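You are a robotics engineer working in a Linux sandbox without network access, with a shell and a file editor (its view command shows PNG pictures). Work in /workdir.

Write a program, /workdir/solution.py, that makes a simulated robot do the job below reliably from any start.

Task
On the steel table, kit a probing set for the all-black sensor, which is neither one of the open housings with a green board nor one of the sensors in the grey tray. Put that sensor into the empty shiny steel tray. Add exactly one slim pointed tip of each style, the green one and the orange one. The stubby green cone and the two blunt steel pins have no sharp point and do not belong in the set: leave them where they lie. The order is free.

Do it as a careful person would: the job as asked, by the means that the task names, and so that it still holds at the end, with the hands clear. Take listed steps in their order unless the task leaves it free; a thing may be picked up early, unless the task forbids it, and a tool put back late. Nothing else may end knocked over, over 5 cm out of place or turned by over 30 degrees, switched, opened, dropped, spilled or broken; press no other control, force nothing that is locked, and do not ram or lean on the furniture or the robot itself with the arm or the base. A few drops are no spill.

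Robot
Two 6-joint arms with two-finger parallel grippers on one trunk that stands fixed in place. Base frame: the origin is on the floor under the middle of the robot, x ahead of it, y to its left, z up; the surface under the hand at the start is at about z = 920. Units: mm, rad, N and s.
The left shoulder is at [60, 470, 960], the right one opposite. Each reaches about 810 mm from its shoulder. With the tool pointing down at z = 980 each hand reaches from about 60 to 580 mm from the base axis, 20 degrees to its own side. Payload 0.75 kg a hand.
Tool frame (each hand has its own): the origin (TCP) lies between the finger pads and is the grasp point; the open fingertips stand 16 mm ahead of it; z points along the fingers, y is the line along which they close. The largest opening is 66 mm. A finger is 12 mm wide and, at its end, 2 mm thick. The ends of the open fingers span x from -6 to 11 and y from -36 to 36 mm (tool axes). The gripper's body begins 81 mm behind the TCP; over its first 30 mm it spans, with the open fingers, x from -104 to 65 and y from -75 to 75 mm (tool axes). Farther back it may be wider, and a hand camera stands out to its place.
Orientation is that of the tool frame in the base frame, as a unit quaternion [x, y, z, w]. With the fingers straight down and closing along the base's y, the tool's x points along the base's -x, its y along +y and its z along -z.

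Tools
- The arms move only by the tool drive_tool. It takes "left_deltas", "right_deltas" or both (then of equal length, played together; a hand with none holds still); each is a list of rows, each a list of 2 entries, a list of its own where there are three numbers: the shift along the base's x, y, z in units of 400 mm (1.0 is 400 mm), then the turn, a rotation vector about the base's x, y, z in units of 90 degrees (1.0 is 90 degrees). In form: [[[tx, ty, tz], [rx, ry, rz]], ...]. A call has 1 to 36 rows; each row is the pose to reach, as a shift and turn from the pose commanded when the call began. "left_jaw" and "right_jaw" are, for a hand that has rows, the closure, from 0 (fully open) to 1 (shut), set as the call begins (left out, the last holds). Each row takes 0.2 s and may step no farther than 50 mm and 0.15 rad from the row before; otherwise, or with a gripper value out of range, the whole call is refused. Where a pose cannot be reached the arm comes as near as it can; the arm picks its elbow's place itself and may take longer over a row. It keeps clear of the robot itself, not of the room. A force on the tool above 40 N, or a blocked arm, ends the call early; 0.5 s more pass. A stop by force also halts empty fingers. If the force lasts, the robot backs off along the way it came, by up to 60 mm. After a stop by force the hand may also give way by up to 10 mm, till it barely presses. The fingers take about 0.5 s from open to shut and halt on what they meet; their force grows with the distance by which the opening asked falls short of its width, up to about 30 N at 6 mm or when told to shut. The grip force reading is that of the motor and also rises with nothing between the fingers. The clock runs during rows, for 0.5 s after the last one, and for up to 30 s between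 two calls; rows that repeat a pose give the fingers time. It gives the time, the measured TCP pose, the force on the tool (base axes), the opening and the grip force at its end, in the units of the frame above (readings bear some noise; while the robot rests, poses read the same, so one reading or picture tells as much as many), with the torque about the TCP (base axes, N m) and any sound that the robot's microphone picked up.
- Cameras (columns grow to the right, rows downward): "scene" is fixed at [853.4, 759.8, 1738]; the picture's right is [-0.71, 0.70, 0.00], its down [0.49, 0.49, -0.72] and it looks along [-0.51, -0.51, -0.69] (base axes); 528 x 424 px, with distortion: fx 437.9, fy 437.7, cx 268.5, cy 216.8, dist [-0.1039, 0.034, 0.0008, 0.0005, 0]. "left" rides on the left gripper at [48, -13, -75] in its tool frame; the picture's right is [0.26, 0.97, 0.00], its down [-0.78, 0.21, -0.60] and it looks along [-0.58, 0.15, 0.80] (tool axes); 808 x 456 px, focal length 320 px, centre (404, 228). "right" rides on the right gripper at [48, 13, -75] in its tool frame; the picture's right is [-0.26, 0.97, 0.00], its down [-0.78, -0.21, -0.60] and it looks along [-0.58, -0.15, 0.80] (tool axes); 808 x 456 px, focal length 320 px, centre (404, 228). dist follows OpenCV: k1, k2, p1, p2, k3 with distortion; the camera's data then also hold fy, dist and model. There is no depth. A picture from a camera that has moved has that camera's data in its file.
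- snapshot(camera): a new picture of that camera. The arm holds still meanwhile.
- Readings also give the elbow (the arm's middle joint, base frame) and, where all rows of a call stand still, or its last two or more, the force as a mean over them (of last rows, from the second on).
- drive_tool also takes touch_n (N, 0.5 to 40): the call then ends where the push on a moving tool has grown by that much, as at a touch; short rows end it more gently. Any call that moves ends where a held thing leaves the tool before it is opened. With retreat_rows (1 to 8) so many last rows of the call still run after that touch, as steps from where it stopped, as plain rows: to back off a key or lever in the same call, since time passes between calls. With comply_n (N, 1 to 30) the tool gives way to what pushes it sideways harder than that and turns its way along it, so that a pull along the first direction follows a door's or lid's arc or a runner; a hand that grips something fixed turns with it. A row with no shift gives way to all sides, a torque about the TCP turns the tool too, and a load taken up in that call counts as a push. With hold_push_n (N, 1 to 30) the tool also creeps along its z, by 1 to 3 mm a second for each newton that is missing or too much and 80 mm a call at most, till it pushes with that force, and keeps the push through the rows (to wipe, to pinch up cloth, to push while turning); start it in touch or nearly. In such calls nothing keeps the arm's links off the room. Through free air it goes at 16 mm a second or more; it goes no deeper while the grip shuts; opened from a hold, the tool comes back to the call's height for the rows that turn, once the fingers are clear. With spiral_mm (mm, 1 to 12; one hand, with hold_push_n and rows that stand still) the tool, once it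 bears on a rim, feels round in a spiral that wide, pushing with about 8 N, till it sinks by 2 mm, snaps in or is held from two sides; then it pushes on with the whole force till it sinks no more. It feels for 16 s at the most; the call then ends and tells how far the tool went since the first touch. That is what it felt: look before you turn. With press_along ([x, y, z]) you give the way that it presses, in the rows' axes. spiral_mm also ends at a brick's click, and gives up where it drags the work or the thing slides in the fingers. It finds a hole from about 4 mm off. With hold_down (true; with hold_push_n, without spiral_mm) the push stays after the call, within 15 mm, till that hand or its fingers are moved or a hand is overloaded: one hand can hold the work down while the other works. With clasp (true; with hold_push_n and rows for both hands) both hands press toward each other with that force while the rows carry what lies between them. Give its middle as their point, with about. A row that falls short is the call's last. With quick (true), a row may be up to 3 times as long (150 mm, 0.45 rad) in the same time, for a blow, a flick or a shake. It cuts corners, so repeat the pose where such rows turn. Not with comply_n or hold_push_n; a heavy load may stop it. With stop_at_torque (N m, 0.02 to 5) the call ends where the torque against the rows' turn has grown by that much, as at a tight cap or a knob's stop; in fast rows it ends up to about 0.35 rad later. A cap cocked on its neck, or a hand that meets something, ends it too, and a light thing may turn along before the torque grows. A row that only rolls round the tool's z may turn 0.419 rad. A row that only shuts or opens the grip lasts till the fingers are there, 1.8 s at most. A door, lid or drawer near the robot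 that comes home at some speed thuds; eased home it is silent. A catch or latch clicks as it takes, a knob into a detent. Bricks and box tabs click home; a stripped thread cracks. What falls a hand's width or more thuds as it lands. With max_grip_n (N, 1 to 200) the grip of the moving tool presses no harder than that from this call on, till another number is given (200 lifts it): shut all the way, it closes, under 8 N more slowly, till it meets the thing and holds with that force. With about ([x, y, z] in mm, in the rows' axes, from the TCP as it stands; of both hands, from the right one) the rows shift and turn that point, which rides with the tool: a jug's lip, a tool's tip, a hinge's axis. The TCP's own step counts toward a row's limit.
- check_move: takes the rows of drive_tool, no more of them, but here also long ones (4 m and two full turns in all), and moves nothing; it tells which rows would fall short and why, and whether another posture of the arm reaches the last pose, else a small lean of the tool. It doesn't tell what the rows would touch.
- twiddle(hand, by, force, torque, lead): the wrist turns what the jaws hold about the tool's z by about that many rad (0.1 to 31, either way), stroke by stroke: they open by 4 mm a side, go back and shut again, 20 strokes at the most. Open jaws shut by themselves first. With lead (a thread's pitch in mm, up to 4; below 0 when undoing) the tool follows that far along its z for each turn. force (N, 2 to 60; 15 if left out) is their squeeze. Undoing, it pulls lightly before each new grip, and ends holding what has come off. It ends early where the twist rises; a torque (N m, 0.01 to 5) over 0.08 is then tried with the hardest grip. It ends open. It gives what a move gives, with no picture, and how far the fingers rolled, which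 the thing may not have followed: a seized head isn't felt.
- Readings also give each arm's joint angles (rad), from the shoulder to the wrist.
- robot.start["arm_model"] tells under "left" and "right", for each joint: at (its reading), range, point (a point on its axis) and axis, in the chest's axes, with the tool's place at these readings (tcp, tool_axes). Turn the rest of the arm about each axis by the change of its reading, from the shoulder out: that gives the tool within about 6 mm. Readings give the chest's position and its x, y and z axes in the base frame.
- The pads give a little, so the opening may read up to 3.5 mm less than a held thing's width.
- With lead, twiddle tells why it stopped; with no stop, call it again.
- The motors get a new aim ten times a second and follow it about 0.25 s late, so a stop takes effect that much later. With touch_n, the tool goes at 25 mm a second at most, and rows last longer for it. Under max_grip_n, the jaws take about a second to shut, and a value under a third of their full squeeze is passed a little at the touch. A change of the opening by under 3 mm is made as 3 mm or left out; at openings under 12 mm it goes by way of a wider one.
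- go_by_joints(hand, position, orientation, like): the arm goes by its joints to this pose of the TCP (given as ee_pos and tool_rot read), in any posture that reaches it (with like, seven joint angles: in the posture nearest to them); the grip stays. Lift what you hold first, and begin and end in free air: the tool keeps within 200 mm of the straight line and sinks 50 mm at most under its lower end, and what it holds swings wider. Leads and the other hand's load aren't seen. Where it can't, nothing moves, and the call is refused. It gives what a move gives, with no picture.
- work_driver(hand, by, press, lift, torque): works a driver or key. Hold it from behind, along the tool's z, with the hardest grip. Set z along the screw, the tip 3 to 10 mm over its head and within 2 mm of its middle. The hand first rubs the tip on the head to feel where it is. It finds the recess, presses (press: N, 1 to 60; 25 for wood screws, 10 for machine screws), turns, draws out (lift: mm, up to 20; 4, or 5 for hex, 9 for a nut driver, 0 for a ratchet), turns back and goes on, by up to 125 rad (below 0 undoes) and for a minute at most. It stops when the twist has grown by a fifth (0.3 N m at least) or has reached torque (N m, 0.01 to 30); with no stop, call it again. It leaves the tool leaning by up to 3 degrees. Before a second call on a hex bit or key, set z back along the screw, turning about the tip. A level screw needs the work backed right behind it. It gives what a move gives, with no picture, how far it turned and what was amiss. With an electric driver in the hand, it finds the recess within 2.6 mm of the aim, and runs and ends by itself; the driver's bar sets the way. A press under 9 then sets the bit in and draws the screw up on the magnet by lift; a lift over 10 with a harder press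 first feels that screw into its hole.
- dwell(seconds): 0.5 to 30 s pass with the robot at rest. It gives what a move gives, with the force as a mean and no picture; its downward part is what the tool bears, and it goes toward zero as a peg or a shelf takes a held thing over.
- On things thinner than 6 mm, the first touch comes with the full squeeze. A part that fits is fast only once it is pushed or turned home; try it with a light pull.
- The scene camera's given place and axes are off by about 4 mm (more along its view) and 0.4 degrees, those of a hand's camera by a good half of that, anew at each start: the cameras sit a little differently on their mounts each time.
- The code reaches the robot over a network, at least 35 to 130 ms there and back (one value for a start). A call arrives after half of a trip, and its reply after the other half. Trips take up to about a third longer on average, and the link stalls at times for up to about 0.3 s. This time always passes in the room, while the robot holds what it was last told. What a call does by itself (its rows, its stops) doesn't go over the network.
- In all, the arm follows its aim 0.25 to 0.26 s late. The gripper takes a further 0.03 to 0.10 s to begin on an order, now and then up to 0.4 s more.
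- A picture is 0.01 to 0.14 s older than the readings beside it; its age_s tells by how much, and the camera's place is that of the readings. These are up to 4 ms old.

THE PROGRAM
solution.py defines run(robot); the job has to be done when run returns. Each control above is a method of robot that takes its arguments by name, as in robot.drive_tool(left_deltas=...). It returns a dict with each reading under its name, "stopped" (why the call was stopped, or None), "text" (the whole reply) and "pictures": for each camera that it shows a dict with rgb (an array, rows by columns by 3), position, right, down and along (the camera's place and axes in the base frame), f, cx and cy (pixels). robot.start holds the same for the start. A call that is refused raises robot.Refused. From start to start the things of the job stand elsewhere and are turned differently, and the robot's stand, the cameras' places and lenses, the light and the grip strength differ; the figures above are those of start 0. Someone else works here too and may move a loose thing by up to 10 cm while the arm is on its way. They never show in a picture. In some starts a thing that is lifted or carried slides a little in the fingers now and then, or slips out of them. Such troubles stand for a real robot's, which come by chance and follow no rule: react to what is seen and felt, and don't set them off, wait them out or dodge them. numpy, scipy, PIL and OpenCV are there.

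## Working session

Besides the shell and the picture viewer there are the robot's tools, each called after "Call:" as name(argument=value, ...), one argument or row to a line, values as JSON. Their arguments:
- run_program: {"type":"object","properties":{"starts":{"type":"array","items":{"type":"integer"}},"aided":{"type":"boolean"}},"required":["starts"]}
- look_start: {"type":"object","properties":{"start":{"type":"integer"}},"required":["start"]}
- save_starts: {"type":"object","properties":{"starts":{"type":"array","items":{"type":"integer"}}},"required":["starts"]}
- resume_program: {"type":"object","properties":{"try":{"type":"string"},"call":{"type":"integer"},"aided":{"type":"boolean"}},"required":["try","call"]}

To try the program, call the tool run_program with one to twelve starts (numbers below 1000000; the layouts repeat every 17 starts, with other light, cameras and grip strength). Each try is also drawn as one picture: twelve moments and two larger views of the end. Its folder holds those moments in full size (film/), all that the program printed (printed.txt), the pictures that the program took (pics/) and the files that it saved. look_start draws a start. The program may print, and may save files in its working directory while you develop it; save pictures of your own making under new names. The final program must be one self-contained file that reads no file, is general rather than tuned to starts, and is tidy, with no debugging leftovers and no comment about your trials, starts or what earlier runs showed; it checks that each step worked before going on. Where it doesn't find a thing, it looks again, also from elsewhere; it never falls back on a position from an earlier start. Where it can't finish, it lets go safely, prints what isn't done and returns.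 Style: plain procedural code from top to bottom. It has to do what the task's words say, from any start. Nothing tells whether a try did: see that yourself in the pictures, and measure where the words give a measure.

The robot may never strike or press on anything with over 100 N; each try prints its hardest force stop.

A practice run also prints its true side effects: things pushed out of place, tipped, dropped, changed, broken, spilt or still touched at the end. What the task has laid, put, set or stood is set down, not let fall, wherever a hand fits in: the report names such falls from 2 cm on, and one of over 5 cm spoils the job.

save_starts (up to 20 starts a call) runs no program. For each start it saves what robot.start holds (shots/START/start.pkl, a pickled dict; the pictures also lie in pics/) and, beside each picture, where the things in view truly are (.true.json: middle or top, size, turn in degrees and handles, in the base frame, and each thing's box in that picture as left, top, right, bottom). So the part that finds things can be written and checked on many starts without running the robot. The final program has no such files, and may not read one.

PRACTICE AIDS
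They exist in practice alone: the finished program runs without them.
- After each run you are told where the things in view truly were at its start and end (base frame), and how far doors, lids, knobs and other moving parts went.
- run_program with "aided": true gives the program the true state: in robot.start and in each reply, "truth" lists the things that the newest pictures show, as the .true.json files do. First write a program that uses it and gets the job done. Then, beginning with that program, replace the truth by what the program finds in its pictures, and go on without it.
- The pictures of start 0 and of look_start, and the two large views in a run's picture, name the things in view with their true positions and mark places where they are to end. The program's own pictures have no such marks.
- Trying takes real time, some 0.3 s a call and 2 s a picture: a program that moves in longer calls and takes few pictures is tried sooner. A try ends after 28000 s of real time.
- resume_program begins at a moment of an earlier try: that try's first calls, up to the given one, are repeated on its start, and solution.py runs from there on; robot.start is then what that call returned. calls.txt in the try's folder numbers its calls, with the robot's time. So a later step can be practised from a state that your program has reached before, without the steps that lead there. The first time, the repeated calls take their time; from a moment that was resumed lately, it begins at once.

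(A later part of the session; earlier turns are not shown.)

View /workdir/z.png

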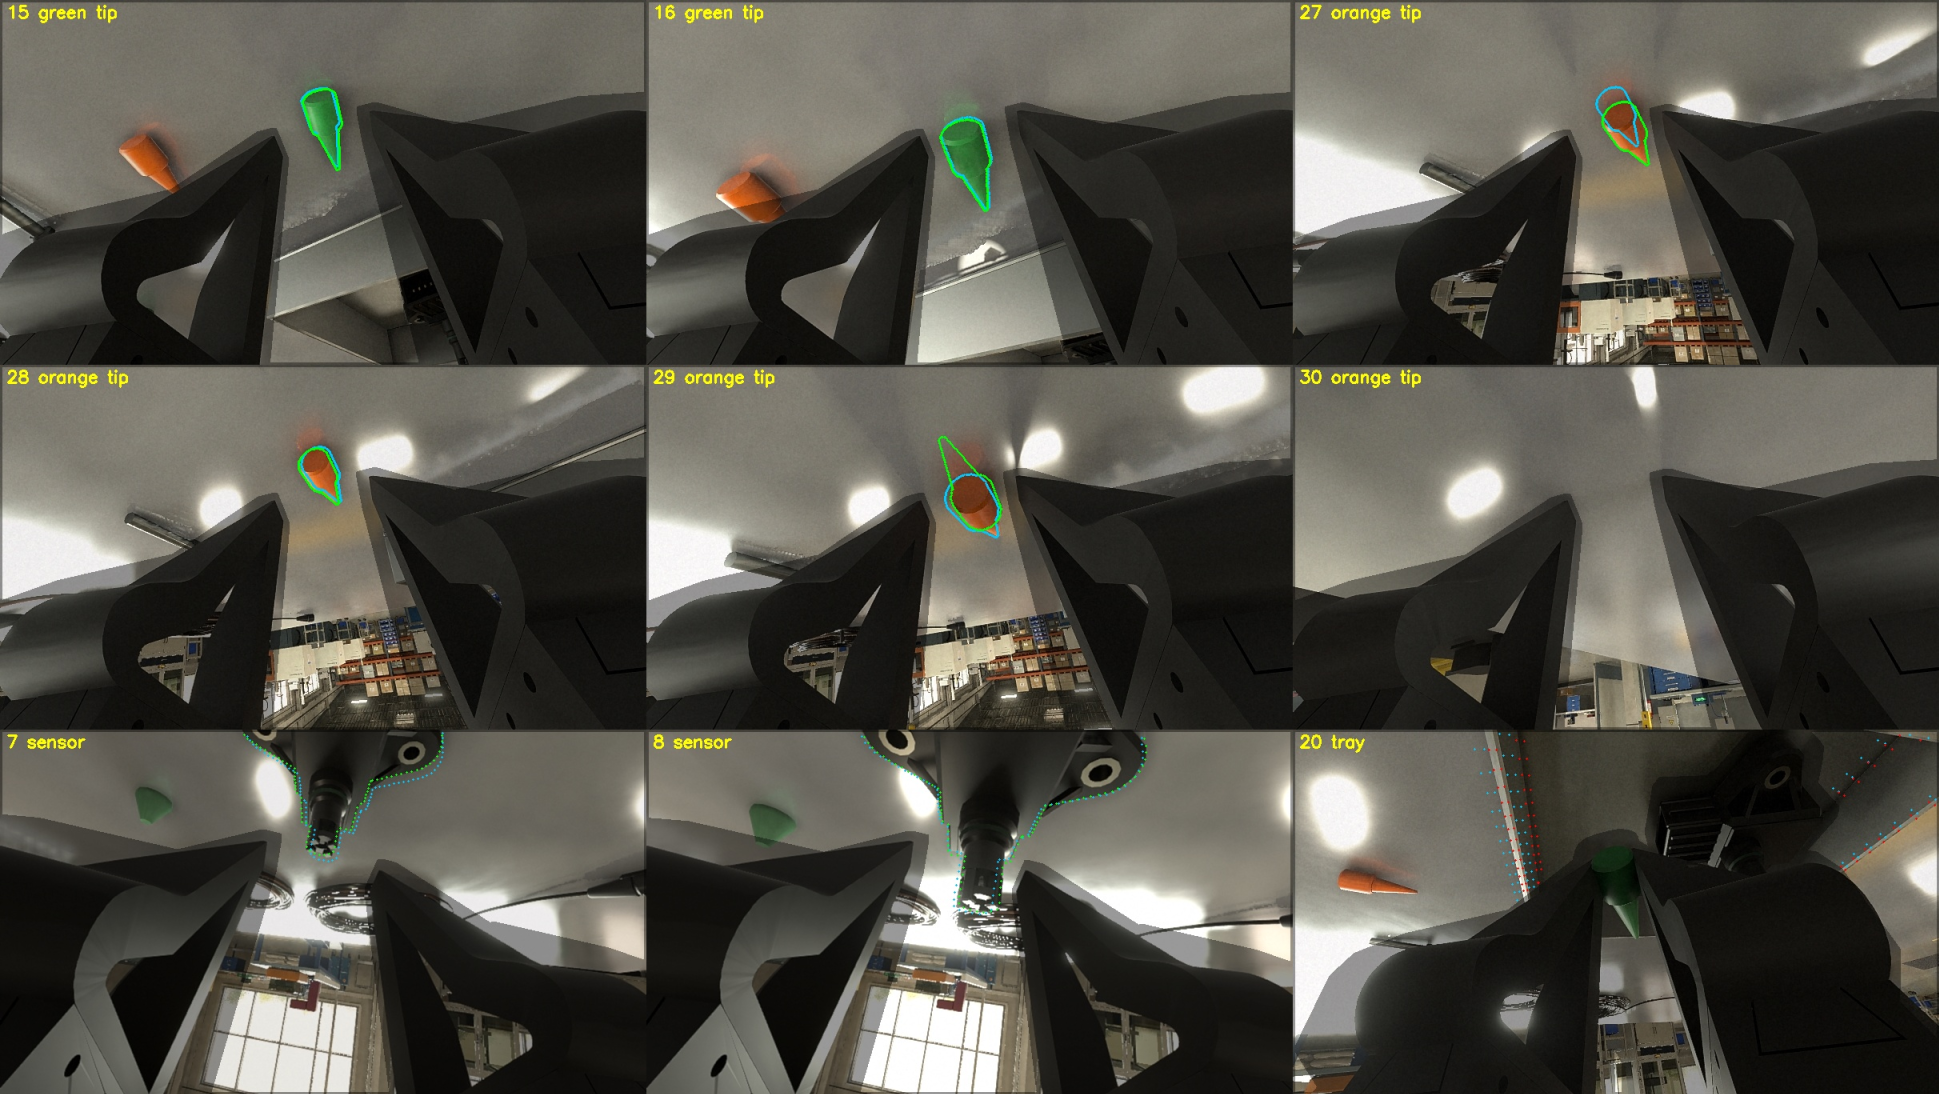

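```bash
cd /workdir && ls && wc -l src/*.py && cat build.py && cat src/a_head.py src/b_see.py
```

```text
ba.py
build.py
dev.py
e1.py
fing.py
fits.pkl
kin.py
lib.py
m.py
m0.png
m1.png
m2.png
mont.py
old
pics
runs
shots
solution.py
src
start0
t1.out
t1.py
t10.py
t11.py
t2.py
t3.out
t3.py
t4.py
t5.py
t6.py
t7.py
t8.py
t9.py
z.png
z.py
z2.png
  120 src/a_head.py
  350 src/b_see.py
  170 src/c_move.py
  140 src/d_plan.py
  172 src/e_look.py
  163 src/f_task.py
   55 src/z_debug.py
 1170 total
import glob,sys
final='final' in sys.argv
out=[]
for f in sorted(glob.glob('/workdir/src/*.py')):
    if final and 'z_debug' in f: continue
    t=open(f).read()
    if final: t=''.join(l for l in t.splitlines(True) if '# DEBUG' not in l)
    out.append(t.strip('\n'))
open('/workdir/solution.py','w').write('\n\n\n'.join(out)+'\n')
"""Kit the all-black sensor and the green and the orange tip into the steel tray.

Things are found by fitting their shapes to the pictures: first in the scene camera, then ever
closer in the hand cameras, which also show how far each arm's readings are off. Each grasp and
each place in the tray is chosen for reach and clearance. Lengths are in mm, angles in rad.
A pose is a dict with 'pos' and 'rot'; a thing is a pose with a 'name'.
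"""
import cv2
import numpy as np
from scipy.spatial import ConvexHull
from scipy.spatial.transform import Rotation

TABLE = 920.0
UP = np.array([0.0, 0.0, 1.0])
KIT = ('sensor', 'green tip', 'orange tip')
TRAY_HALF = np.array([109.0, 89.0])
TRAY_HEIGHT, TRAY_FLOOR = 50.0, 2.0
BEAD, CREASE = 1.5, 2.2                     # half widths of the tray's rim and of its inner edges
TIP_RADIUS = 8.0
OPENING = 66.0
PAD = np.array([3.0, 0.0, 8.0])             # where the fingers hold a thing, in the tool frame


# ---------------------------------------------------------------- geometry and shapes

def turn(vector):
    return Rotation.from_rotvec(vector).as_matrix()


def turn_between(start, end):
    return Rotation.from_matrix(end @ start.T).as_rotvec()


def heading_of(vector):
    return np.arctan2(vector[..., 1], vector[..., 0])


def level_unit(heading):
    return np.array([np.cos(heading), np.sin(heading), 0.0])


def wrapped(angle):
    return (angle + np.pi) % (2 * np.pi) - np.pi


def uprighting(direction):
    """The least turn that stands a unit vector upright, as a rotation vector."""
    axis = np.cross(direction, UP)
    return axis / (np.linalg.norm(axis) + 1e-9) * np.arccos(np.clip(direction[2], -1, 1))


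def placed(points, pose):
    return points @ pose['rot'].T + pose['pos']


def seen_from(points, pose):
    return (points - pose['pos']) @ pose['rot']


def carried(thing, start, end):
    """A thing or pose after riding along with a frame that went from one pose to another."""
    return dict(thing, pos=placed(seen_from(thing['pos'], start), end), rot=end['rot'] @ start['rot'].T @ thing['rot'])


def shifted(pose, shift):
    return dict(pose, pos=pose['pos'] + shift)


def block(xs, ys, zs):
    return np.array([[x, y, z] for x in xs for y in ys for z in zs], float)


def ring(centre, radius, axis, count=16):
    """Points on a circle round the x, y or z axis (0, 1 or 2)."""
    angles = np.arange(count) * 2 * np.pi / count
    return np.roll(np.c_[0 * angles, np.cos(angles), np.sin(angles)], axis, 1) * radius + centre


# Shapes are lists of convex parts. The sensor's origin is under its port, a tip's in its hub.
SENSOR = [
    np.vstack([block((-20.5, 20.5), (-13, 47), (0, 30)), block((-18.5, 18.5), (-11, 45), (33.5,))]),
    block((-18, 18), (-47, -13), (1, 25.5)),
    np.vstack([ring([x, 14, z], 13, 2) for x in (-39, 39) for z in (0, 17)] + [block((-20, 20), (-11, 39), (0, 17))]),
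    np.vstack([ring([0, 0, z], 10, 2) for z in (33, 49)]),
    np.vstack([ring([0, 0, z], 7, 2) for z in (49, 73)]),
]
TIP = [
    np.vstack([ring([x, 0, 0], radius, 0) for x, radius in ((-8.8, 7), (-7.8, 8), (7.8, 8), (8.8, 7))]),
    np.vstack([ring([8.8, 0, 0], 6.1, 0), ring([36, 0, 0], 1, 0)]),
]
SHAPES = {'sensor': SENSOR, 'green tip': TIP, 'orange tip': TIP}
FINGER = [
    np.vstack([block((-2, 8), (0, 2), (16,)), block((-14, 22), (0, 21), (-58,)), block((-27,), (12, 21), (-51,))]),
    np.vstack([ring([18, y, -51], 11, 1, 8) for y in (2, 22)]),
    block((-21, 20), (2, 23), (-55, -75)),
]
HAND_BODY = [
    block((-22, 22), (-76, 76), (-72, -100)),
    np.vstack([block((55,), (-25, 25), (-71,)), block((20, 66), (-25, 25), (-83, -95))]),
    block((-104, -30), (-25, 25), (-90, -138)),
    block((-35, 35), (-35, 35), (-100, -200)),
]


def fingers(gap):
    return [(part + [0, gap / 2, 0]) * [1, side, 1] for side in (-1, 1) for part in FINGER]


def parts_of(thing):
    return [placed(part, thing) for part in SHAPES[thing['name']]]


def swollen(parts, by):
    return [(part[:, None] + block(*[(-by, by)] * 3)).reshape(-1, 3) for part in parts]


def in_tray(tray, thing):
    """Whether a thing lies wholly between the tray's walls, down on its floor."""
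    corners = seen_from(np.vstack(parts_of(thing)), tray)
    return (np.abs(corners[:, :2]) < TRAY_HALF + 6).all() and corners[:, 2].min() < 20

# ---------------------------------------------------------------- pictures

def project(view, points):
    local = (points - view['pos']) @ view['axes'].T
    x, y = np.moveaxis(local[..., :2] / np.maximum(local[..., 2:], 2.0), -1, 0)
    if view['dist'].any():
        k1, k2, p1, p2, k3 = view['dist']
        r = np.minimum(x * x + y * y, 2.0)
        grow = 1 + k1 * r + k2 * r ** 2 + k3 * r ** 3
        x, y = x * grow + 2 * p1 * x * y + p2 * (r + 2 * x * x), y * grow + p1 * (r + 2 * y * y) + 2 * p2 * x * y
    return np.stack([x, y], -1) * view['focal'] + view['centre']


def back_project(view, pixels, height):
    """Where the rays through these pixels meet the level plane at this height."""
    flat = (np.asarray(pixels, float).reshape(-1, 1, 2) - view['centre']) / view['focal']
    rays = np.c_[cv2.undistortPoints(flat, np.eye(3), view['dist'])[:, 0], np.ones(len(flat))] @ view['axes']
    return view['pos'] + rays * (height - view['pos'][2]) / np.minimum(rays[:, 2:], -1e-3)


def pixels_per_mm(view, point):
    return view['focal'][0] / max((point - view['pos']) @ view['axes'][2], 30)


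def sample(image, pixels):
    flat = pixels.astype(np.float32).reshape(len(pixels), -1, 2)
    return cv2.remap(image, flat, None, cv2.INTER_LINEAR).reshape(pixels.shape[:-1] + image.shape[2:])


def paint(view, parts):
    """The mask of the pixels that these convex parts cover."""
    mask = np.zeros(view['rgb'].shape[:2], np.uint8)
    for part in parts:
        pixels = np.clip(project(view, part), -20000, 20000)
        cv2.fillConvexPoly(mask, cv2.convexHull(np.round(pixels * 8).astype(np.int32)), 1, shift=3)
    return mask


def make_view(picture, hidden, tilt_doubt, height_doubt):
    """A picture with its camera and the layers that the fits use; `hidden` parts mask it.

    The doubts say how far the camera's tilt and height may be off.
    """
    view = dict(rgb=picture['rgb'], pos=np.array(picture['position'], float),
                axes=np.array([picture['right'], picture['down'], picture['along']], float),
                focal=np.array([picture['f'], picture.get('fy', picture['f'])]),
                centre=np.array([picture['cx'], picture['cy']]) - 0.5,
                dist=np.array(picture.get('dist', np.zeros(5)), float), tilt_doubt=tilt_doubt, height_doubt=height_doubt)
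    clear = 1 - cv2.dilate(paint(view, hidden), np.ones((7, 7)))
    clear[:3], clear[-3:], clear[:, :3], clear[:, -3:] = 0, 0, 0, 0
    view['clear'] = clear.astype(np.float32)
    rgb = cv2.GaussianBlur(picture['rgb'].astype(np.float32), (0, 0), 0.7)
    grey = rgb.mean(2)
    steel = (clear > 0) & (grey > np.percentile(grey[clear > 0], 45)) & (grey < 235)
    white = np.median(rgb[steel], 0) if steel.any() else np.ones(3)
    red, green, blue = np.moveaxis(rgb * np.float32(white.mean() / white), 2, 0)
    floor = 0.25 * np.float32(white.mean())
    view['dark'] = -np.log(grey + floor / 2)
    view['vivid'] = np.ptp([red, green, blue], axis=0) / (6 * floor)
    view['green'] = np.clip(np.minimum(green - red, 1.3 * (green - blue)) / (green + floor), 0, 1)
    view['orange'] = np.clip(np.minimum(1.2 * (red - green), 4 * (green - blue)) / (red + floor), 0, 1)
    return view


def slopes(layer, blur):
    smooth = cv2.GaussianBlur(layer, (0, 0), blur)
    return np.dstack([cv2.Sobel(smooth, cv2.CV_32F, 1, 0), cv2.Sobel(smooth, cv2.CV_32F, 0, 1)]) / 8


# ---------------------------------------------------------------- fitting shapes to edges

# The layer in which a thing's edges show, and the slope of a faint edge there.
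EDGES = {'tray': ('dark', 0.015), 'sensor': ('dark', 0.04), 'green tip': ('vivid', 0.02), 'orange tip': ('vivid', 0.02)}


def outline(view, parts, count=160):
    """Points on the silhouette of convex parts, with their outward normals in the picture."""
    hulls = []
    for part in parts:
        pixels = project(view, part)
        order = cv2.convexHull(pixels.astype(np.float32), returnPoints=False).ravel()
        sides = np.roll(pixels[order], -1, 0) - pixels[order]
        lengths = np.linalg.norm(sides, axis=1) + 1e-9
        hulls.append((part[order], pixels[order], lengths, sides[:, ::-1] * [1, -1] / lengths[:, None]))
    spacing = sum(hull[2].sum() for hull in hulls) / (2 * count)
    points, normals = [], []
    for corners, _, lengths, outward in hulls:
        ends = np.cumsum(lengths)
        along = np.arange(spacing / 2, ends[-1], spacing)
        side = np.searchsorted(ends, along)
        share = ((ends[side] - along) / lengths[side])[:, None]
        points.append(corners[side] * share + np.roll(corners, -1, 0)[side] * (1 - share))
        normals.append(outward[side])
    points, normals = np.vstack(points), np.vstack(normals)
    beyond = project(view, points) + 0.7 * normals
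    free = np.ones(len(points), bool)
    for _, pixels, _, outward in hulls:
        free &= (beyond @ outward.T - (pixels * outward).sum(1)).max(1) > 0
    return points[free], normals[free]


def tray_edges(view, tray):
    """Points and normals on both flanks of the tray's bright rim and of the dark creases that are in sight."""
    eye = (view['pos'] - tray['pos']) @ tray['rot']
    corners = np.array([[1, 1], [-1, 1], [-1, -1], [1, -1], [1, 1]]) * TRAY_HALF
    lines = [(np.r_[a, 0], np.r_[a, TRAY_HEIGHT], 4, 0.5) for a in corners[:4]]
    for a, b in zip(corners, corners[1:]):
        foot = 0 if eye[:2] @ (a + b) > (a + b) @ (a + b) / 2 else TRAY_FLOOR
        lines.append((np.r_[a, foot], np.r_[b, foot], 16, CREASE))
        lines.append((np.r_[a, TRAY_HEIGHT], np.r_[b, TRAY_HEIGHT], 20, -BEAD))
    points = np.vstack([np.linspace(a, b, count + 2)[1:-1] for a, b, count, _ in lines])
    ways = np.vstack([np.tile(b - a, (count, 1)) for a, b, count, _ in lines])
    widths = np.concatenate([np.full(count, width) for _, _, count, width in lines])[:, None]
    at_rim = points + (eye - points) * (TRAY_HEIGHT - points[:, 2:]) / np.maximum(eye[2] - points[:, 2:], 1)
    seen = (np.abs(at_rim[:, :2]) < TRAY_HALF + 0.01).all(1)
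    seen |= ((np.abs(points[:, :2]) > TRAY_HALF - 0.01) & (eye[:2] * np.sign(points[:, :2]) > TRAY_HALF)).any(1)
    across = np.cross(ways, points - eye)
    across /= np.linalg.norm(across, axis=1)[:, None]
    sides = project(view, placed(points + ways / 200, tray)) - project(view, placed(points, tray))
    normals = sides[:, ::-1] * [1, -1] / (np.linalg.norm(sides, axis=1)[:, None] + 1e-9)
    flanks = [placed(points + side * widths * across, tray)[seen] for side in (1, -1)]
    return np.vstack(flanks), np.vstack([normals[seen], -normals[seen]])


def edges_of(view, thing):
    """The edge points of a thing that lie in the clear part of a picture, and their share of all."""
    if thing['name'] == 'tray':
        points, normals = tray_edges(view, thing)
    else:
        points, normals = outline(view, parts_of(thing))
    clear = sample(view['clear'], project(view, points)) > 0.99
    return points[clear], normals[clear], clear.mean()


def edge_evidence(view, thing, pixels, normals, offsets):
    """How much the picture looks like this thing's edge at each offset along each normal (0 to 1)."""
    layer, faint = EDGES[thing['name']]
    if 'slopes ' + layer not in view:
        view['slopes ' + layer] = slopes(view[layer], 0.6) * view['clear'][..., None]
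    slope = sample(view['slopes ' + layer], pixels[:, None] + offsets[:, None] * normals[:, None])
    size = np.linalg.norm(slope, axis=2) + 1e-6
    agree = np.maximum(-(slope * normals[:, None]).sum(2) / size, 0)
    return agree ** 6 * size / (size + faint)


def fit(view, thing, reach, prior):
    """Move a thing till its edges lie on the picture's, seeking `reach` mm far at first.

    `prior(thing)` gives the rows and misses that say what is known of its pose beforehand.
    The result holds its score (0 to 1) and the share of its outline that was in sight.
    """
    thing = dict(thing, score=0.0, share=0.0)
    first = max(reach * pixels_per_mm(view, thing['pos']), 3.0)
    for width in np.geomspace(first, 1.5, 9):
        points, normals, _ = edges_of(view, thing)
        if len(points) < 20:
            return thing
        pixels = project(view, points)
        offsets = np.arange(-np.ceil(1.5 * width), np.ceil(1.5 * width) + 0.1, 0.5)
        evidence = edge_evidence(view, thing, pixels, normals, offsets) ** 3
        slope = np.stack([((project(view, points + step) - pixels) * normals).sum(1) for step in np.eye(3)], 1)
        rows = np.c_[slope, np.cross(points - thing['pos'], slope)]
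        known, miss = prior(thing)
        change = np.zeros(6)
        for narrow in (0.7, 0.55, 0.4):
            near = evidence * np.exp(-0.5 * ((offsets - (rows @ change)[:, None]) / (narrow * width)) ** 2)
            total = near.sum(1) + 1e-9
            weight = total / (total + 0.1) * 0.3 / max(0.25 * width, 0.6) ** 2
            change = np.linalg.solve(rows.T * weight @ rows + known.T @ known + np.diag([1e-3] * 3 + [1] * 3),
                                     rows.T * weight @ (near @ offsets / total) + known.T @ miss)
        thing['pos'], thing['rot'] = thing['pos'] + change[:3], turn(change[3:]) @ thing['rot']
    points, normals, thing['share'] = edges_of(view, thing)
    if len(points) >= 20:
        evidence = edge_evidence(view, thing, project(view, points), normals, np.arange(-1.5, 1.6, 0.5))
        thing['score'] = evidence.max(1).mean()
    return thing


def resting(view, height):
    """The prior of a thing that rests level, with its origin at this height."""
    def prior(thing):
        normal, sight = thing['rot'][:, 2], view['pos'] - thing['pos']
        rows = np.array([[0, 0, 0, 0, 1, 0], [0, 0, 0, -1, 0, 0], np.r_[-normal, np.cross(normal, sight)]])
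        miss = np.r_[-normal[:2], view['pos'][2] - height - normal @ sight]
        doubt = np.array([view['tilt_doubt'], view['tilt_doubt'], view['height_doubt']])
        return rows / doubt[:, None], miss / doubt
    return prior


def staying(pose, shift_doubt, turn_doubt):
    """The prior of a thing that is near this pose."""
    def prior(thing):
        doubt = np.repeat([shift_doubt, turn_doubt], 3)
        return np.diag(1 / doubt), np.r_[pose['pos'] - thing['pos'], turn_between(thing['rot'], pose['rot'])] / doubt
    return prior


# ---------------------------------------------------------------- finding the things

def top_view(view, layer, height, centre, radius, cell):
    """A layer seen from above on a level plane: its values, where they are clear, and their places."""
    steps = np.arange(-radius, radius + 1, cell)
    places = np.dstack(np.meshgrid(centre[0] + steps, centre[1] + steps, [height]))
    pixels = project(view, places)
    blur = max(0.4 * cell * pixels_per_mm(view, np.r_[centre[:2], height]), 0.3)
    ahead = (places - view['pos']) @ view['axes'][2] > 20
    return sample(cv2.GaussianBlur(view[layer], (0, 0), blur), pixels), ahead * sample(view['clear'], pixels), places


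def peaks(scores, apart, count):
    """The indices of the highest local maxima of a map."""
    rows, cols = np.nonzero((scores >= cv2.dilate(scores, np.ones((apart, apart)))) & (scores > 0))
    order = np.argsort(-scores[rows, cols])[:count]
    return list(zip(rows[order], cols[order]))


def dark_spots(view, centre, radius, count):
    """Places where something of the sensor's size is darker than what lies round it."""
    dark, clear, places = top_view(view, 'dark', TABLE + 20, centre, radius + 80, 4.0)
    inner, outer = (cv2.GaussianBlur(np.dstack([dark * clear, clear]), (0, 0), blur) for blur in (5, 14))
    contrast = inner[..., 0] / (inner[..., 1] + 1e-4) - outer[..., 0] / (outer[..., 1] + 1e-4)
    contrast *= (inner[..., 1] > 0.4) & (np.abs(places[..., :2] - centre[:2]).max(2) <= radius)
    return [places[cell] for cell in peaks(np.float32(contrast - 0.03), 15, count)]


def swung(view, thing, spin):
    """A thing turned about the camera."""
    return dict(thing, pos=view['pos'] + turn(spin) @ (thing['pos'] - view['pos']), rot=turn(spin) @ thing['rot'])


def sweep(view, guesses, slack, count):
    """Swing each guess up to `slack` mm across the line of sight; returns those that meet the most edges."""
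    name, sight = guesses[0]['name'], guesses[0]['pos'] - view['pos']
    layer, faint = EDGES[name]
    order = 2 if name == 'tray' else 1
    slope = -slopes(view[layer], 0.8) @ np.complex64([1, 1j]) * view['clear']
    field = (slope / (np.abs(slope) + 1e-6)) ** order * np.abs(slope) / (np.abs(slope) + faint)
    pitch = max(slack / 10, 2.5)
    field = cv2.GaussianBlur(np.dstack([field.real, field.imag]), (0, 0), 0.8 * pitch * pixels_per_mm(view, guesses[0]['pos']))
    steps = np.arange(-slack, slack + 0.1, pitch) / np.linalg.norm(sight)
    spins = np.dstack(np.meshgrid(steps, steps)).reshape(-1, 2) @ np.linalg.svd(sight[None])[2][1:]
    swings = turn(spins)
    ranked = []
    for guess in guesses:
        points, normals, _ = edges_of(view, guess)
        if len(points) < 20:
            continue
        wanted = (normals[::2] @ [1, 1j]) ** order
        seen = sample(field, project(view, (points[::2] - view['pos']) @ swings.transpose(0, 2, 1) + view['pos']))
        scores = (seen[..., 0] @ wanted.real + seen[..., 1] @ wanted.imag) / (len(wanted) + 10)
        ranked += [(scores.reshape(len(steps), -1)[cell], guess, spins.reshape(len(steps), -1, 3)[cell])
                   for cell in peaks(np.float32(scores.reshape(len(steps), -1)), 5, 2)]
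    return [swung(view, guess, spin) for _, guess, spin in sorted(ranked, key=lambda entry: -entry[0])[:count]]


def track(view, thing, prior):
    """Matches of a thing whose pose is known but for the camera's error."""
    sight = thing['pos'] - view['pos']
    distance = np.linalg.norm(sight)
    guesses = [swung(view, thing, sight / distance * view['tilt_doubt'] * k) for k in (-2, -1, 0, 1, 2)]
    guesses = sweep(view, guesses, 14 + 2 * view['tilt_doubt'] * distance, 4) + [thing]
    return [fit(view, guess, 7, prior) for guess in guesses]


def find_trays(view, centre, radius):
    """Matches of the tray within this radius: its rim is sought from above, then all is fitted."""
    cell, border = 3.0, 50
    dark, clear, places = top_view(view, 'dark', TABLE + TRAY_HEIGHT, centre, radius + border * cell, cell)
    slope = slopes(dark, 0.6)
    size = np.linalg.norm(slope, axis=2) + 1e-6
    clear = cv2.erode(np.float32(clear > 0.99), np.ones((3, 3)))
    slack = 3 + 2 * int(view['tilt_doubt'] > 0.04)
    span = len(dark) - 2 * border
    headings = np.radians(np.arange(0, 180, 3))
    scores = np.zeros((len(headings), span, span), np.float32)
    for index, heading in enumerate(headings):
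        for axis in (0, 1):
            across, along = (level_unit(heading + k * np.pi / 2)[:2] for k in (axis, axis + 1))
            evidence = (slope @ np.float32(across) / size) ** 8 * size / (size + 0.03)
            evidence = np.where(clear, cv2.dilate(evidence, np.ones((slack, slack))), np.float32(0.15))
            for side in (-1, 1):
                line = side * TRAY_HALF[axis] * across + np.outer(np.linspace(-0.95, 0.95, 16), along) * TRAY_HALF[1 - axis]
                cells = border + np.round(line / cell).astype(int)
                scores[index] += np.sqrt(sum(evidence[y:y + span, x:x + span] for x, y in cells) / 16)
    trays = []
    for row, col in peaks(scores.max(0), 5, 5):
        guess = dict(name='tray', pos=np.r_[places[row + border, col + border, :2], TABLE],
                     rot=turn(UP * headings[scores[:, row, col].argmax()]))
        trays.append(fit(view, guess, 3 + slack, resting(view, TABLE)))
    return trays


def find_sensors(view, centre, radius):
    """Matches of the sensor's shape, standing on its base, within this radius."""
    sensors = []
    for spot in dark_spots(view, centre, radius, 2 + int(radius / 50)):
        rots = [turn(UP * heading) for heading in np.radians(np.arange(0, 360, 12))]
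        guesses = [dict(name='sensor', rot=rot, pos=np.r_[spot[:2], TABLE] - 8 * rot[:, 1]) for rot in rots]
        sensors += [fit(view, guess, 6, resting(view, TABLE)) for guess in sweep(view, guesses, 28, 3)]
    return sensors


def find_tips(view, name, centre, radius, height):
    """Matches of a slim tip of this colour that lies at this height, scored by outline and by colour."""
    layer = view[name.split()[0]] * view['clear']
    _, labels, stats, middles = cv2.connectedComponentsWithStats(np.uint8(layer > 0.15))
    tips = []
    whole = (stats[:, :2] > 3).all(1) & (stats[:, :2] + stats[:, 2:4] < np.subtract(layer.shape[::-1], 3)).all(1)
    for label in np.flatnonzero(whole & (stats[:, cv2.CC_STAT_AREA] >= 8)):
        spot = back_project(view, middles[label], height)[0]
        area = stats[label, cv2.CC_STAT_AREA] / pixels_per_mm(view, spot) ** 2
        if np.linalg.norm((spot - centre)[:2]) > radius or not 60 < area < 2500:
            continue
        colour = np.percentile(layer[labels == label], 75)
        blob = (labels == label) & (layer > colour / 2)
        spot = back_project(view, np.argwhere(blob).mean(0)[::-1], height)[0]
        rots = [turn(UP * heading) for heading in np.radians(np.arange(0, 360, 15))]
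        guesses = [dict(name=name, rot=rot, pos=spot - 6 * rot[:, 0]) for rot in rots]
        for guess in sorted(guesses, key=lambda guess: -overlap(view, guess, blob))[:3]:
            tip = fit(view, guess, 4, resting(view, height))
            tips.append(dict(tip, score=overlap(view, tip, blob) * min(1, colour / 0.3)))
    return tips


def cover(view, thing):
    """The mask of the clear pixels that a thing covers."""
    return (paint(view, parts_of(thing)) > 0) & (view['clear'] > 0)


def overlap(view, thing, blob):
    """Intersection over union of a thing's picture and a mask."""
    shape = cover(view, thing)
    return np.count_nonzero(shape & blob) / max(np.count_nonzero(shape | blob), 1)


def all_black(view, thing):
    """Whether a thing's picture is much darker than what lies round it and shows no green board."""
    shape = cover(view, thing)
    around = (cv2.dilate(np.uint8(shape), np.ones((15, 15))) > shape) & (view['clear'] > 0)
    darker = np.percentile(view['dark'][shape], 70) - np.percentile(view['dark'][around], 30)
    thing['darker'], thing['green'] = darker, (view['green'][shape] > 0.12).mean()  # DEBUG
    return darker > 0.3 and (view['green'][shape] > 0.12).mean() < 0.05


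def best_of(view, matches, least_score, least_share):
    """The best of the matches that convince, or None."""
    good = [match for match in matches if match['score'] >= least_score and match['share'] >= least_share
            and (match['name'] != 'sensor' or all_black(view, match))]
    return max(good, key=lambda match: match['score'] * min(1, 1.5 * match['share']), default=None)
```

```bash
cd /workdir && cat src/c_move.py src/d_plan.py
```

```text
# ---------------------------------------------------------------- the arms

JOINTS = [0, 1, 3, 4, 5, 6]                 # the six real joints among the seven readings
REACH = 572.0                               # from shoulder to wrist; beyond it friction trips the force stop
HAND_LENGTH = 200.0
LAG = np.array([[-3, -47, -14, -2, -7, -4], [3, -6, 4, 2, 4, 4]]) / 1000    # aim minus angle, going down and up


def forward(arm, joints):
    """The tool's place, its axes and its Jacobian at these joint angles."""
    rot, shift, axes, points = np.eye(3), np.zeros(3), [], []
    for axis, point, step in zip(arm['axes'], arm['points'], turn(arm['axes'] * (joints - arm['zero'])[:, None])):
        axes.append(rot @ axis)
        points.append(rot @ point + shift)
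        shift = shift + rot @ (point - step @ point)
        rot = rot @ step
    pos = rot @ arm['home']['pos'] + shift
    return pos, rot @ arm['home']['rot'], np.c_[np.cross(axes, pos - np.array(points)), axes].T


def inverse(arm, pos, rot, joints):
    """The joint angles near the given ones that bring the tool nearest to a pose."""
    weight = np.repeat([1.0, HAND_LENGTH], 3)
    for _ in range(40):
        at, facing, jacobian = forward(arm, joints)
        miss = weight * np.r_[pos - at, turn_between(facing, rot)]
        if np.linalg.norm(miss) < 0.05:
            break
        jacobian = jacobian * weight[:, None]
        step = np.linalg.solve(jacobian.T @ jacobian + 25 * np.eye(6), jacobian.T @ miss)
        joints = np.clip(joints + step / max(1, np.abs(step).max() / 0.4), *arm['range'].T)
    return joints


def posture(arm, pos, rot):
    """The joint angles, elbow up, for a pose as the arm reads it."""
    bearing = heading_of(pos - HAND_LENGTH * rot[:, 2] - arm['shoulder'])
    return inverse(arm, pos, rot, np.array([bearing, 0.5, 1.2, 0, 1.3, wrapped(bearing - heading_of(rot[:, 1]) + np.pi / 2)]))


def make_arm(start, hand):
    """An arm's state. 'shift' and 'twist' turn its readings into the pose that the cameras show."""
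    model, chest = start['arm_model'][hand], np.array(start['chest position'])
    axes, points = np.array(model['axis'])[JOINTS], np.array(model['point'])[JOINTS] + chest
    home = dict(pos=np.array(model['tcp']) + chest, rot=Rotation.from_matrix(np.transpose(model['tool_axes'])).as_matrix())
    arm = dict(hand=hand, axes=axes / np.linalg.norm(axes, axis=1)[:, None], points=points, shoulder=points[1],
               zero=np.array(model['at'])[JOINTS], range=np.array(model['range'])[JOINTS], home=home, lag=LAG.copy(),
               shift=np.zeros(3), twist=np.eye(3), aligned=False, parked=False, sure=True, holds=None)
    note(arm, start)
    arm['aim'] = arm['joints'] + sag(arm, arm['pos']).mean(0)
    return arm


def note(arm, reply):
    """Take over the readings of a reply."""
    hand = arm['hand']
    arm['pos'], arm['rot'] = np.array(reply[hand + '_ee_pos']), Rotation.from_quat(reply[hand + '_tool_rot']).as_matrix()
    arm['joints'] = inverse(arm, arm['pos'], arm['rot'], np.array(reply[hand + '_joint angles'])[JOINTS])
    arm['gap'] = reply[hand + '_finger_gap']


def leverage(arm, pos):
    return np.array([1, np.linalg.norm((pos - arm['shoulder'])[:2]) / 500, 1, 1, 1, 1])


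def sag(arm, pos):
    """How far each joint stays behind its aim with the tool at this place, going down and going up."""
    return arm['lag'] * leverage(arm, pos)


def tool(arm):
    return dict(pos=arm['pos'] + arm['shift'], rot=arm['twist'] @ arm['rot'])


def attitude(heading, lean=0.0):
    """Fingers down, leaning toward a heading, with the camera behind them."""
    return turn(UP * heading) @ turn([0, -lean, 0]) @ np.diag([-1.0, 1.0, -1.0])


def bearing_of(arm, point):
    return heading_of(point - arm['shoulder'])


def stretch(arm, pos, rot):
    """The distance from shoulder to wrist with the tool at one place or at many."""
    return np.linalg.norm(pos - arm['shift'] - HAND_LENGTH * rot[:, 2] @ arm['twist'] - arm['shoulder'], axis=-1)


def within_reach(arm, pose):
    """The pose, leaning outward and at last drawn in as far as the arm needs it."""
    outward = level_unit(bearing_of(arm, pose['pos']))
    pos, rot = pose['pos'], pose['rot']
    while stretch(arm, pos, rot) > REACH + 10 and np.linalg.norm(pos - pose['pos']) < 400:
        if rot[2, 2] < -0.6:
            rot = turn(0.02 * np.cross(outward, UP)) @ rot
        else:
            pos = pos - 3 * outward
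    return dict(pos=pos, rot=rot)


def play(robot, arm, aims, **options):
    """Send the poses of a run of joint aims as rows; returns why it stopped, or None."""
    poses = [forward(arm, arm['aim'])[:2]]
    for aim in aims:
        (pos, rot), (end, facing) = poses[-1], forward(arm, aim)[:2]
        spin = turn_between(rot, facing)
        count = int(max(np.linalg.norm(end - pos) / 48, np.linalg.norm(spin) / 0.145)) + 1
        poses += [(pos + share * (end - pos), turn(share * spin) @ rot) for share in np.arange(1, count + 1) / count]
    for first in range(0, len(poses) - 1, 20):
        pos, rot = poses[first]
        rows = [[((end - pos) / 400).tolist(), (turn_between(rot, facing) / (np.pi / 2)).tolist()]
                for end, facing in poses[first + 1:first + 21]]
        reply = robot.drive_tool(**{arm['hand'] + '_deltas': rows + rows[-1:]}, **options)
        note(arm, reply)
        if reply['stopped']:
            print('STOP', arm['hand'], reply['stopped'], '|', reply['text'][:600])  # DEBUG
            arm['aim'], arm['sure'] = arm['joints'] + sag(arm, arm['pos']).mean(0), False
            return reply['stopped']
    arm['aim'] = aims[-1]
    debug_reply(arm, reply)  # DEBUG
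    return None


def drive(robot, arm, pose, step=35.0, touching=False):
    """Move the tool straight to a pose, aiming each joint ahead by its lag; returns whether nothing stopped it."""
    pos, rot = pose['pos'] - arm['shift'], arm['twist'].T @ pose['rot']
    start, end = arm['joints'], posture(arm, pos, rot)
    count = int(max(np.linalg.norm(pos - arm['pos']) / step, np.abs(end - start).max() / 0.11)) + 1
    joints, lag, run, aims = start, arm['aim'] - start, np.zeros(6), []
    for share in np.arange(1, count + 1) / count:
        at = arm['pos'] + share * (pos - arm['pos'])
        change = inverse(arm, at, forward(arm, start + share * (end - start))[1], joints) - joints
        run = np.where(change * run > 0, run + change, change)
        down, up = sag(arm, at)
        missing = np.where(change > 0, up, down) - lag
        lag = lag + missing * np.minimum(np.abs(change) / 0.003, 1) * ((missing * change > 0) | (np.abs(run) > 0.03))
        joints = joints + change
        aims.append(joints + lag)
    arm['parked'] = False
    if play(robot, arm, aims):
        return False
    print('   move', arm['hand'][0], count, pose['pos'].round(), 'miss', (arm['pos'] - pos).round(1), np.degrees(turn_between(rot, arm['rot'])).round(1), 'stretch', stretch(arm, **{k: pose[k] for k in ('pos', 'rot')}).round(), 'gap', arm['gap'])  # DEBUG
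    if not touching:
        seen = (arm['aim'] - arm['joints']) / leverage(arm, pos)
        for joint in np.flatnonzero((np.abs(run) > 0.015) & ((arm['joints'] - start) * np.sign(run) > 0.008)):
            side = int(run[joint] > 0)
            arm['lag'][side, joint] += 0.5 * (seen[joint] - arm['lag'][side, joint])
        arm['lag'] = np.clip(arm['lag'], LAG - 0.03, LAG + 0.03)
    return True


def set_fingers(robot, arm, gap):
    play(robot, arm, [arm['aim']] * 3, **{arm['hand'] + '_jaw': float(np.clip(1 - gap / OPENING, 0, 1))})


def rise(robot, arm, height):
    """Lift the tool to at least this height."""
    pose = tool(arm)
    if pose['pos'][2] < height - 8:
        return drive(robot, arm, within_reach(arm, shifted(pose, UP * (height - pose['pos'][2]))), 20)
    return True


def park(robot, arm):
    """Take the hand up and to its own side, clear of the work and of the scene camera's view."""
    if not arm['parked']:
        rise(robot, arm, TABLE + 150)
        drive(robot, arm, dict(pos=arm['shoulder'] + [270, 0, 150], rot=attitude(0)), 45)
        arm['parked'] = True

# ---------------------------------------------------------------- choosing grasps and places

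# Where each thing is pinched, in its own frame: the middle and the axis of a round part,
# the opening with which the fingers come, and the openings at which they hold it.
TIP_GRIP = dict(point=np.zeros(3), axis=0, opening=38.0, held=(10.5, 20.0))
GRIPS = {'sensor': dict(point=np.array([0, 0, 63.0]), axis=2, opening=44.0, held=(8.0, 23.0)),
         'green tip': TIP_GRIP, 'orange tip': TIP_GRIP}
SENSOR_LEAN = 0.58                          # lets the arm reach the sensor and the tray alike
RELEASE = 32.0                              # the opening that lets go


def grip_point(thing):
    return placed(GRIPS[thing['name']]['point'], thing)


def faces_of(parts):
    return [np.unique(ConvexHull(part).equations.round(3), axis=0) for part in parts]


def clearance(faces, points):
    """About the least distance of the points from convex parts; below 0 where one is inside."""
    return min((points @ planes[:, :3].T + planes[:, 3]).max(1).min() for planes in faces)


def obstacles(things, but):
    """Points on the tray's walls and all through the other things."""
    corners = np.array([[1, 1], [-1, 1], [-1, -1], [1, -1], [1, 1]]) * TRAY_HALF
    rim = np.vstack([np.linspace(a, b, 30) for a, b in zip(corners, corners[1:])])
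    points = [placed(np.c_[rim, np.full(len(rim), z)], things['tray']) for z in (12, 32, TRAY_HEIGHT + BEAD)]
    for name in KIT:
        if name != but and things[name] is not None:
            for part in parts_of(things[name]):
                points += [part, (part + np.roll(part, len(part) // 2 + 1, 0)) / 2, (part + np.roll(part, 1, 0)) / 2]
    return np.vstack(points)


def strain(arm, pos, rot):
    """The cost of a stretched or cramped arm and of a wrist near the end of its roll."""
    length = stretch(arm, pos, rot)
    roll = np.abs(wrapped(bearing_of(arm, pos) - heading_of(rot[:, 1]) + np.pi / 2))
    return ((np.maximum(length - REACH + 12, 0) / 12) ** 2 + 100 * (length > REACH + 26) + 100 * (length < 200)
            + 0.3 * roll ** 2 + 100 * (roll > 2.6))


def crowding(room, wanted):
    """The cost of having less room than is wanted."""
    return 10 * np.maximum(1 - room / wanted, 0) ** 2 + 100 * (room < 1)


def cheapest(options, more_cost):
    """Of (cost, pose) options the one that is cheapest with a further cost added, or None if all are too dear."""
    best, least = None, 60.0
    for cost, pose in sorted(options, key=lambda option: option[0])[:3000]:
        if cost >= least:
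            break
        cost += more_cost(pose)
        if cost < least:
            best, least = dict(pose, cost=cost), cost
    return best


def plan_grasp(arm, things, name):
    """The tool's pose for pinching a thing, reached along the fingers; None if this arm has none."""
    thing, grip = things[name], GRIPS[name]
    axis, point = thing['rot'][:, grip['axis']], grip_point(thing)
    upright = axis[2] > 0.7
    options = []
    for lean in np.arange(0.02, 0.9, 0.08):
        for heading in np.radians(np.arange(0, 360, 10 if lean > 0.05 else 360)):
            along = attitude(heading, lean)[:, 2]
            across = np.cross(axis, along)
            across /= np.linalg.norm(across) + 1e-9
            for skew in [0] if upright else np.add.outer((0, np.pi), (0, -0.15, 0.15, -0.3, 0.3)).ravel():
                closing = turn(along * skew) @ across
                rot = np.c_[np.cross(closing, along), closing, along]
                pos = point - rot @ PAD
                cost = ((lean - SENSOR_LEAN * upright) / 0.25) ** 2 + (closing[2] / 0.08) ** 2 + (np.sin(skew) / 0.18) ** 2
                options.append((cost + strain(arm, pos, rot), dict(pos=pos, rot=rot)))
    hand = faces_of(fingers(grip['opening']) + HAND_BODY)
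    points = obstacles(things, name)

    def more_cost(pose):
        near = seen_from(points, pose)
        room = min(clearance(hand, near + [0, 0, back]) for back in (0, 20, 40, 60))
        return crowding(room, 14) + crowding(placed(np.vstack(HAND_BODY), pose)[:, 2].min() - TABLE, 35)
    return cheapest(options, more_cost)


def plan_place(arm, things, name, opening):
    """The tool's pose for setting the held thing on the tray's floor; None if this arm finds no room."""
    tray, shape = things['tray'], [placed(part, arm['holds']) for part in SHAPES[name]]
    corners = np.vstack(shape)
    spots = block(np.arange(-90, 91, 9), np.arange(-72, 73, 9), (0,))
    wanted, stiffness = (26, 0.04) if name == 'sensor' else (22, 0.15)
    options = []
    for tilt in (0, -0.08, 0.08, -0.16, 0.16, -0.28, 0.28):
        for heading in np.radians(np.arange(0, 360, 15)):
            rot = turn(UP * heading) @ arm['level'] @ turn([0, tilt, 0])
            reaches = corners @ rot.T @ tray['rot']
            room = np.minimum(TRAY_HALF - spots[:, :2] - reaches[:, :2].max(0),
                              TRAY_HALF + spots[:, :2] + reaches[:, :2].min(0)).min(1)
            places = placed(spots, tray) + UP * (TRAY_FLOOR - reaches[:, 2].min())
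            costs = (crowding(room, wanted) + strain(arm, places, rot) + (tilt / stiffness) ** 2
                     + 0.02 * np.linalg.norm(places - arm['shoulder'], axis=1) - 8)
            options += [(cost, dict(pos=pos, rot=rot)) for cost, pos in zip(costs, places) if cost < 60]
    hand, load = faces_of(fingers(opening) + HAND_BODY), faces_of(shape)
    points = obstacles(things, name)

    def more_cost(pose):
        near = seen_from(points, pose)
        return crowding(clearance(hand, near), 18) + crowding(clearance(load, near), 20)
    return cheapest(options, more_cost)


def hang(arm, rot):
    """How far the fingers, or what they hold, reach below the tool when it faces this way."""
    parts = fingers(arm['gap']) + (parts_of(arm['holds']) if arm['holds'] else [])
    return -(np.vstack(parts) @ rot[2]).min()


def safe_height(arm, things, pose):
    """The height at which the tool passes over all that lies on its way to a pose."""
    start, tops = tool(arm), [TABLE + 35]
    if things['tray'] is not None:
        points = obstacles(things, arm['holds'] and arm['holds']['name'])
        way = np.linspace(start['pos'], pose['pos'], 20)
        apart = np.linalg.norm(points[:, None, :2] - way[:, :2], axis=2).min(1)
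        tops += list(points[apart < np.where(points[:, 2] > TABLE + 55, 60, 110), 2])
    return max(tops) + 26 + max(hang(arm, start['rot']), hang(arm, pose['rot']))


def travel(job, arm, pose):
    """Go to a pose over whatever is in the way; returns whether nothing stopped the arm."""
    robot, pose = job['robot'], within_reach(arm, pose)
    height = safe_height(arm, job['things'], pose)
    if not rise(robot, arm, height):
        return False
    above = within_reach(arm, shifted(pose, UP * (height - pose['pos'][2])))
    return (pose['pos'][2] > height - 8 or drive(robot, arm, above)) and drive(robot, arm, pose)
```

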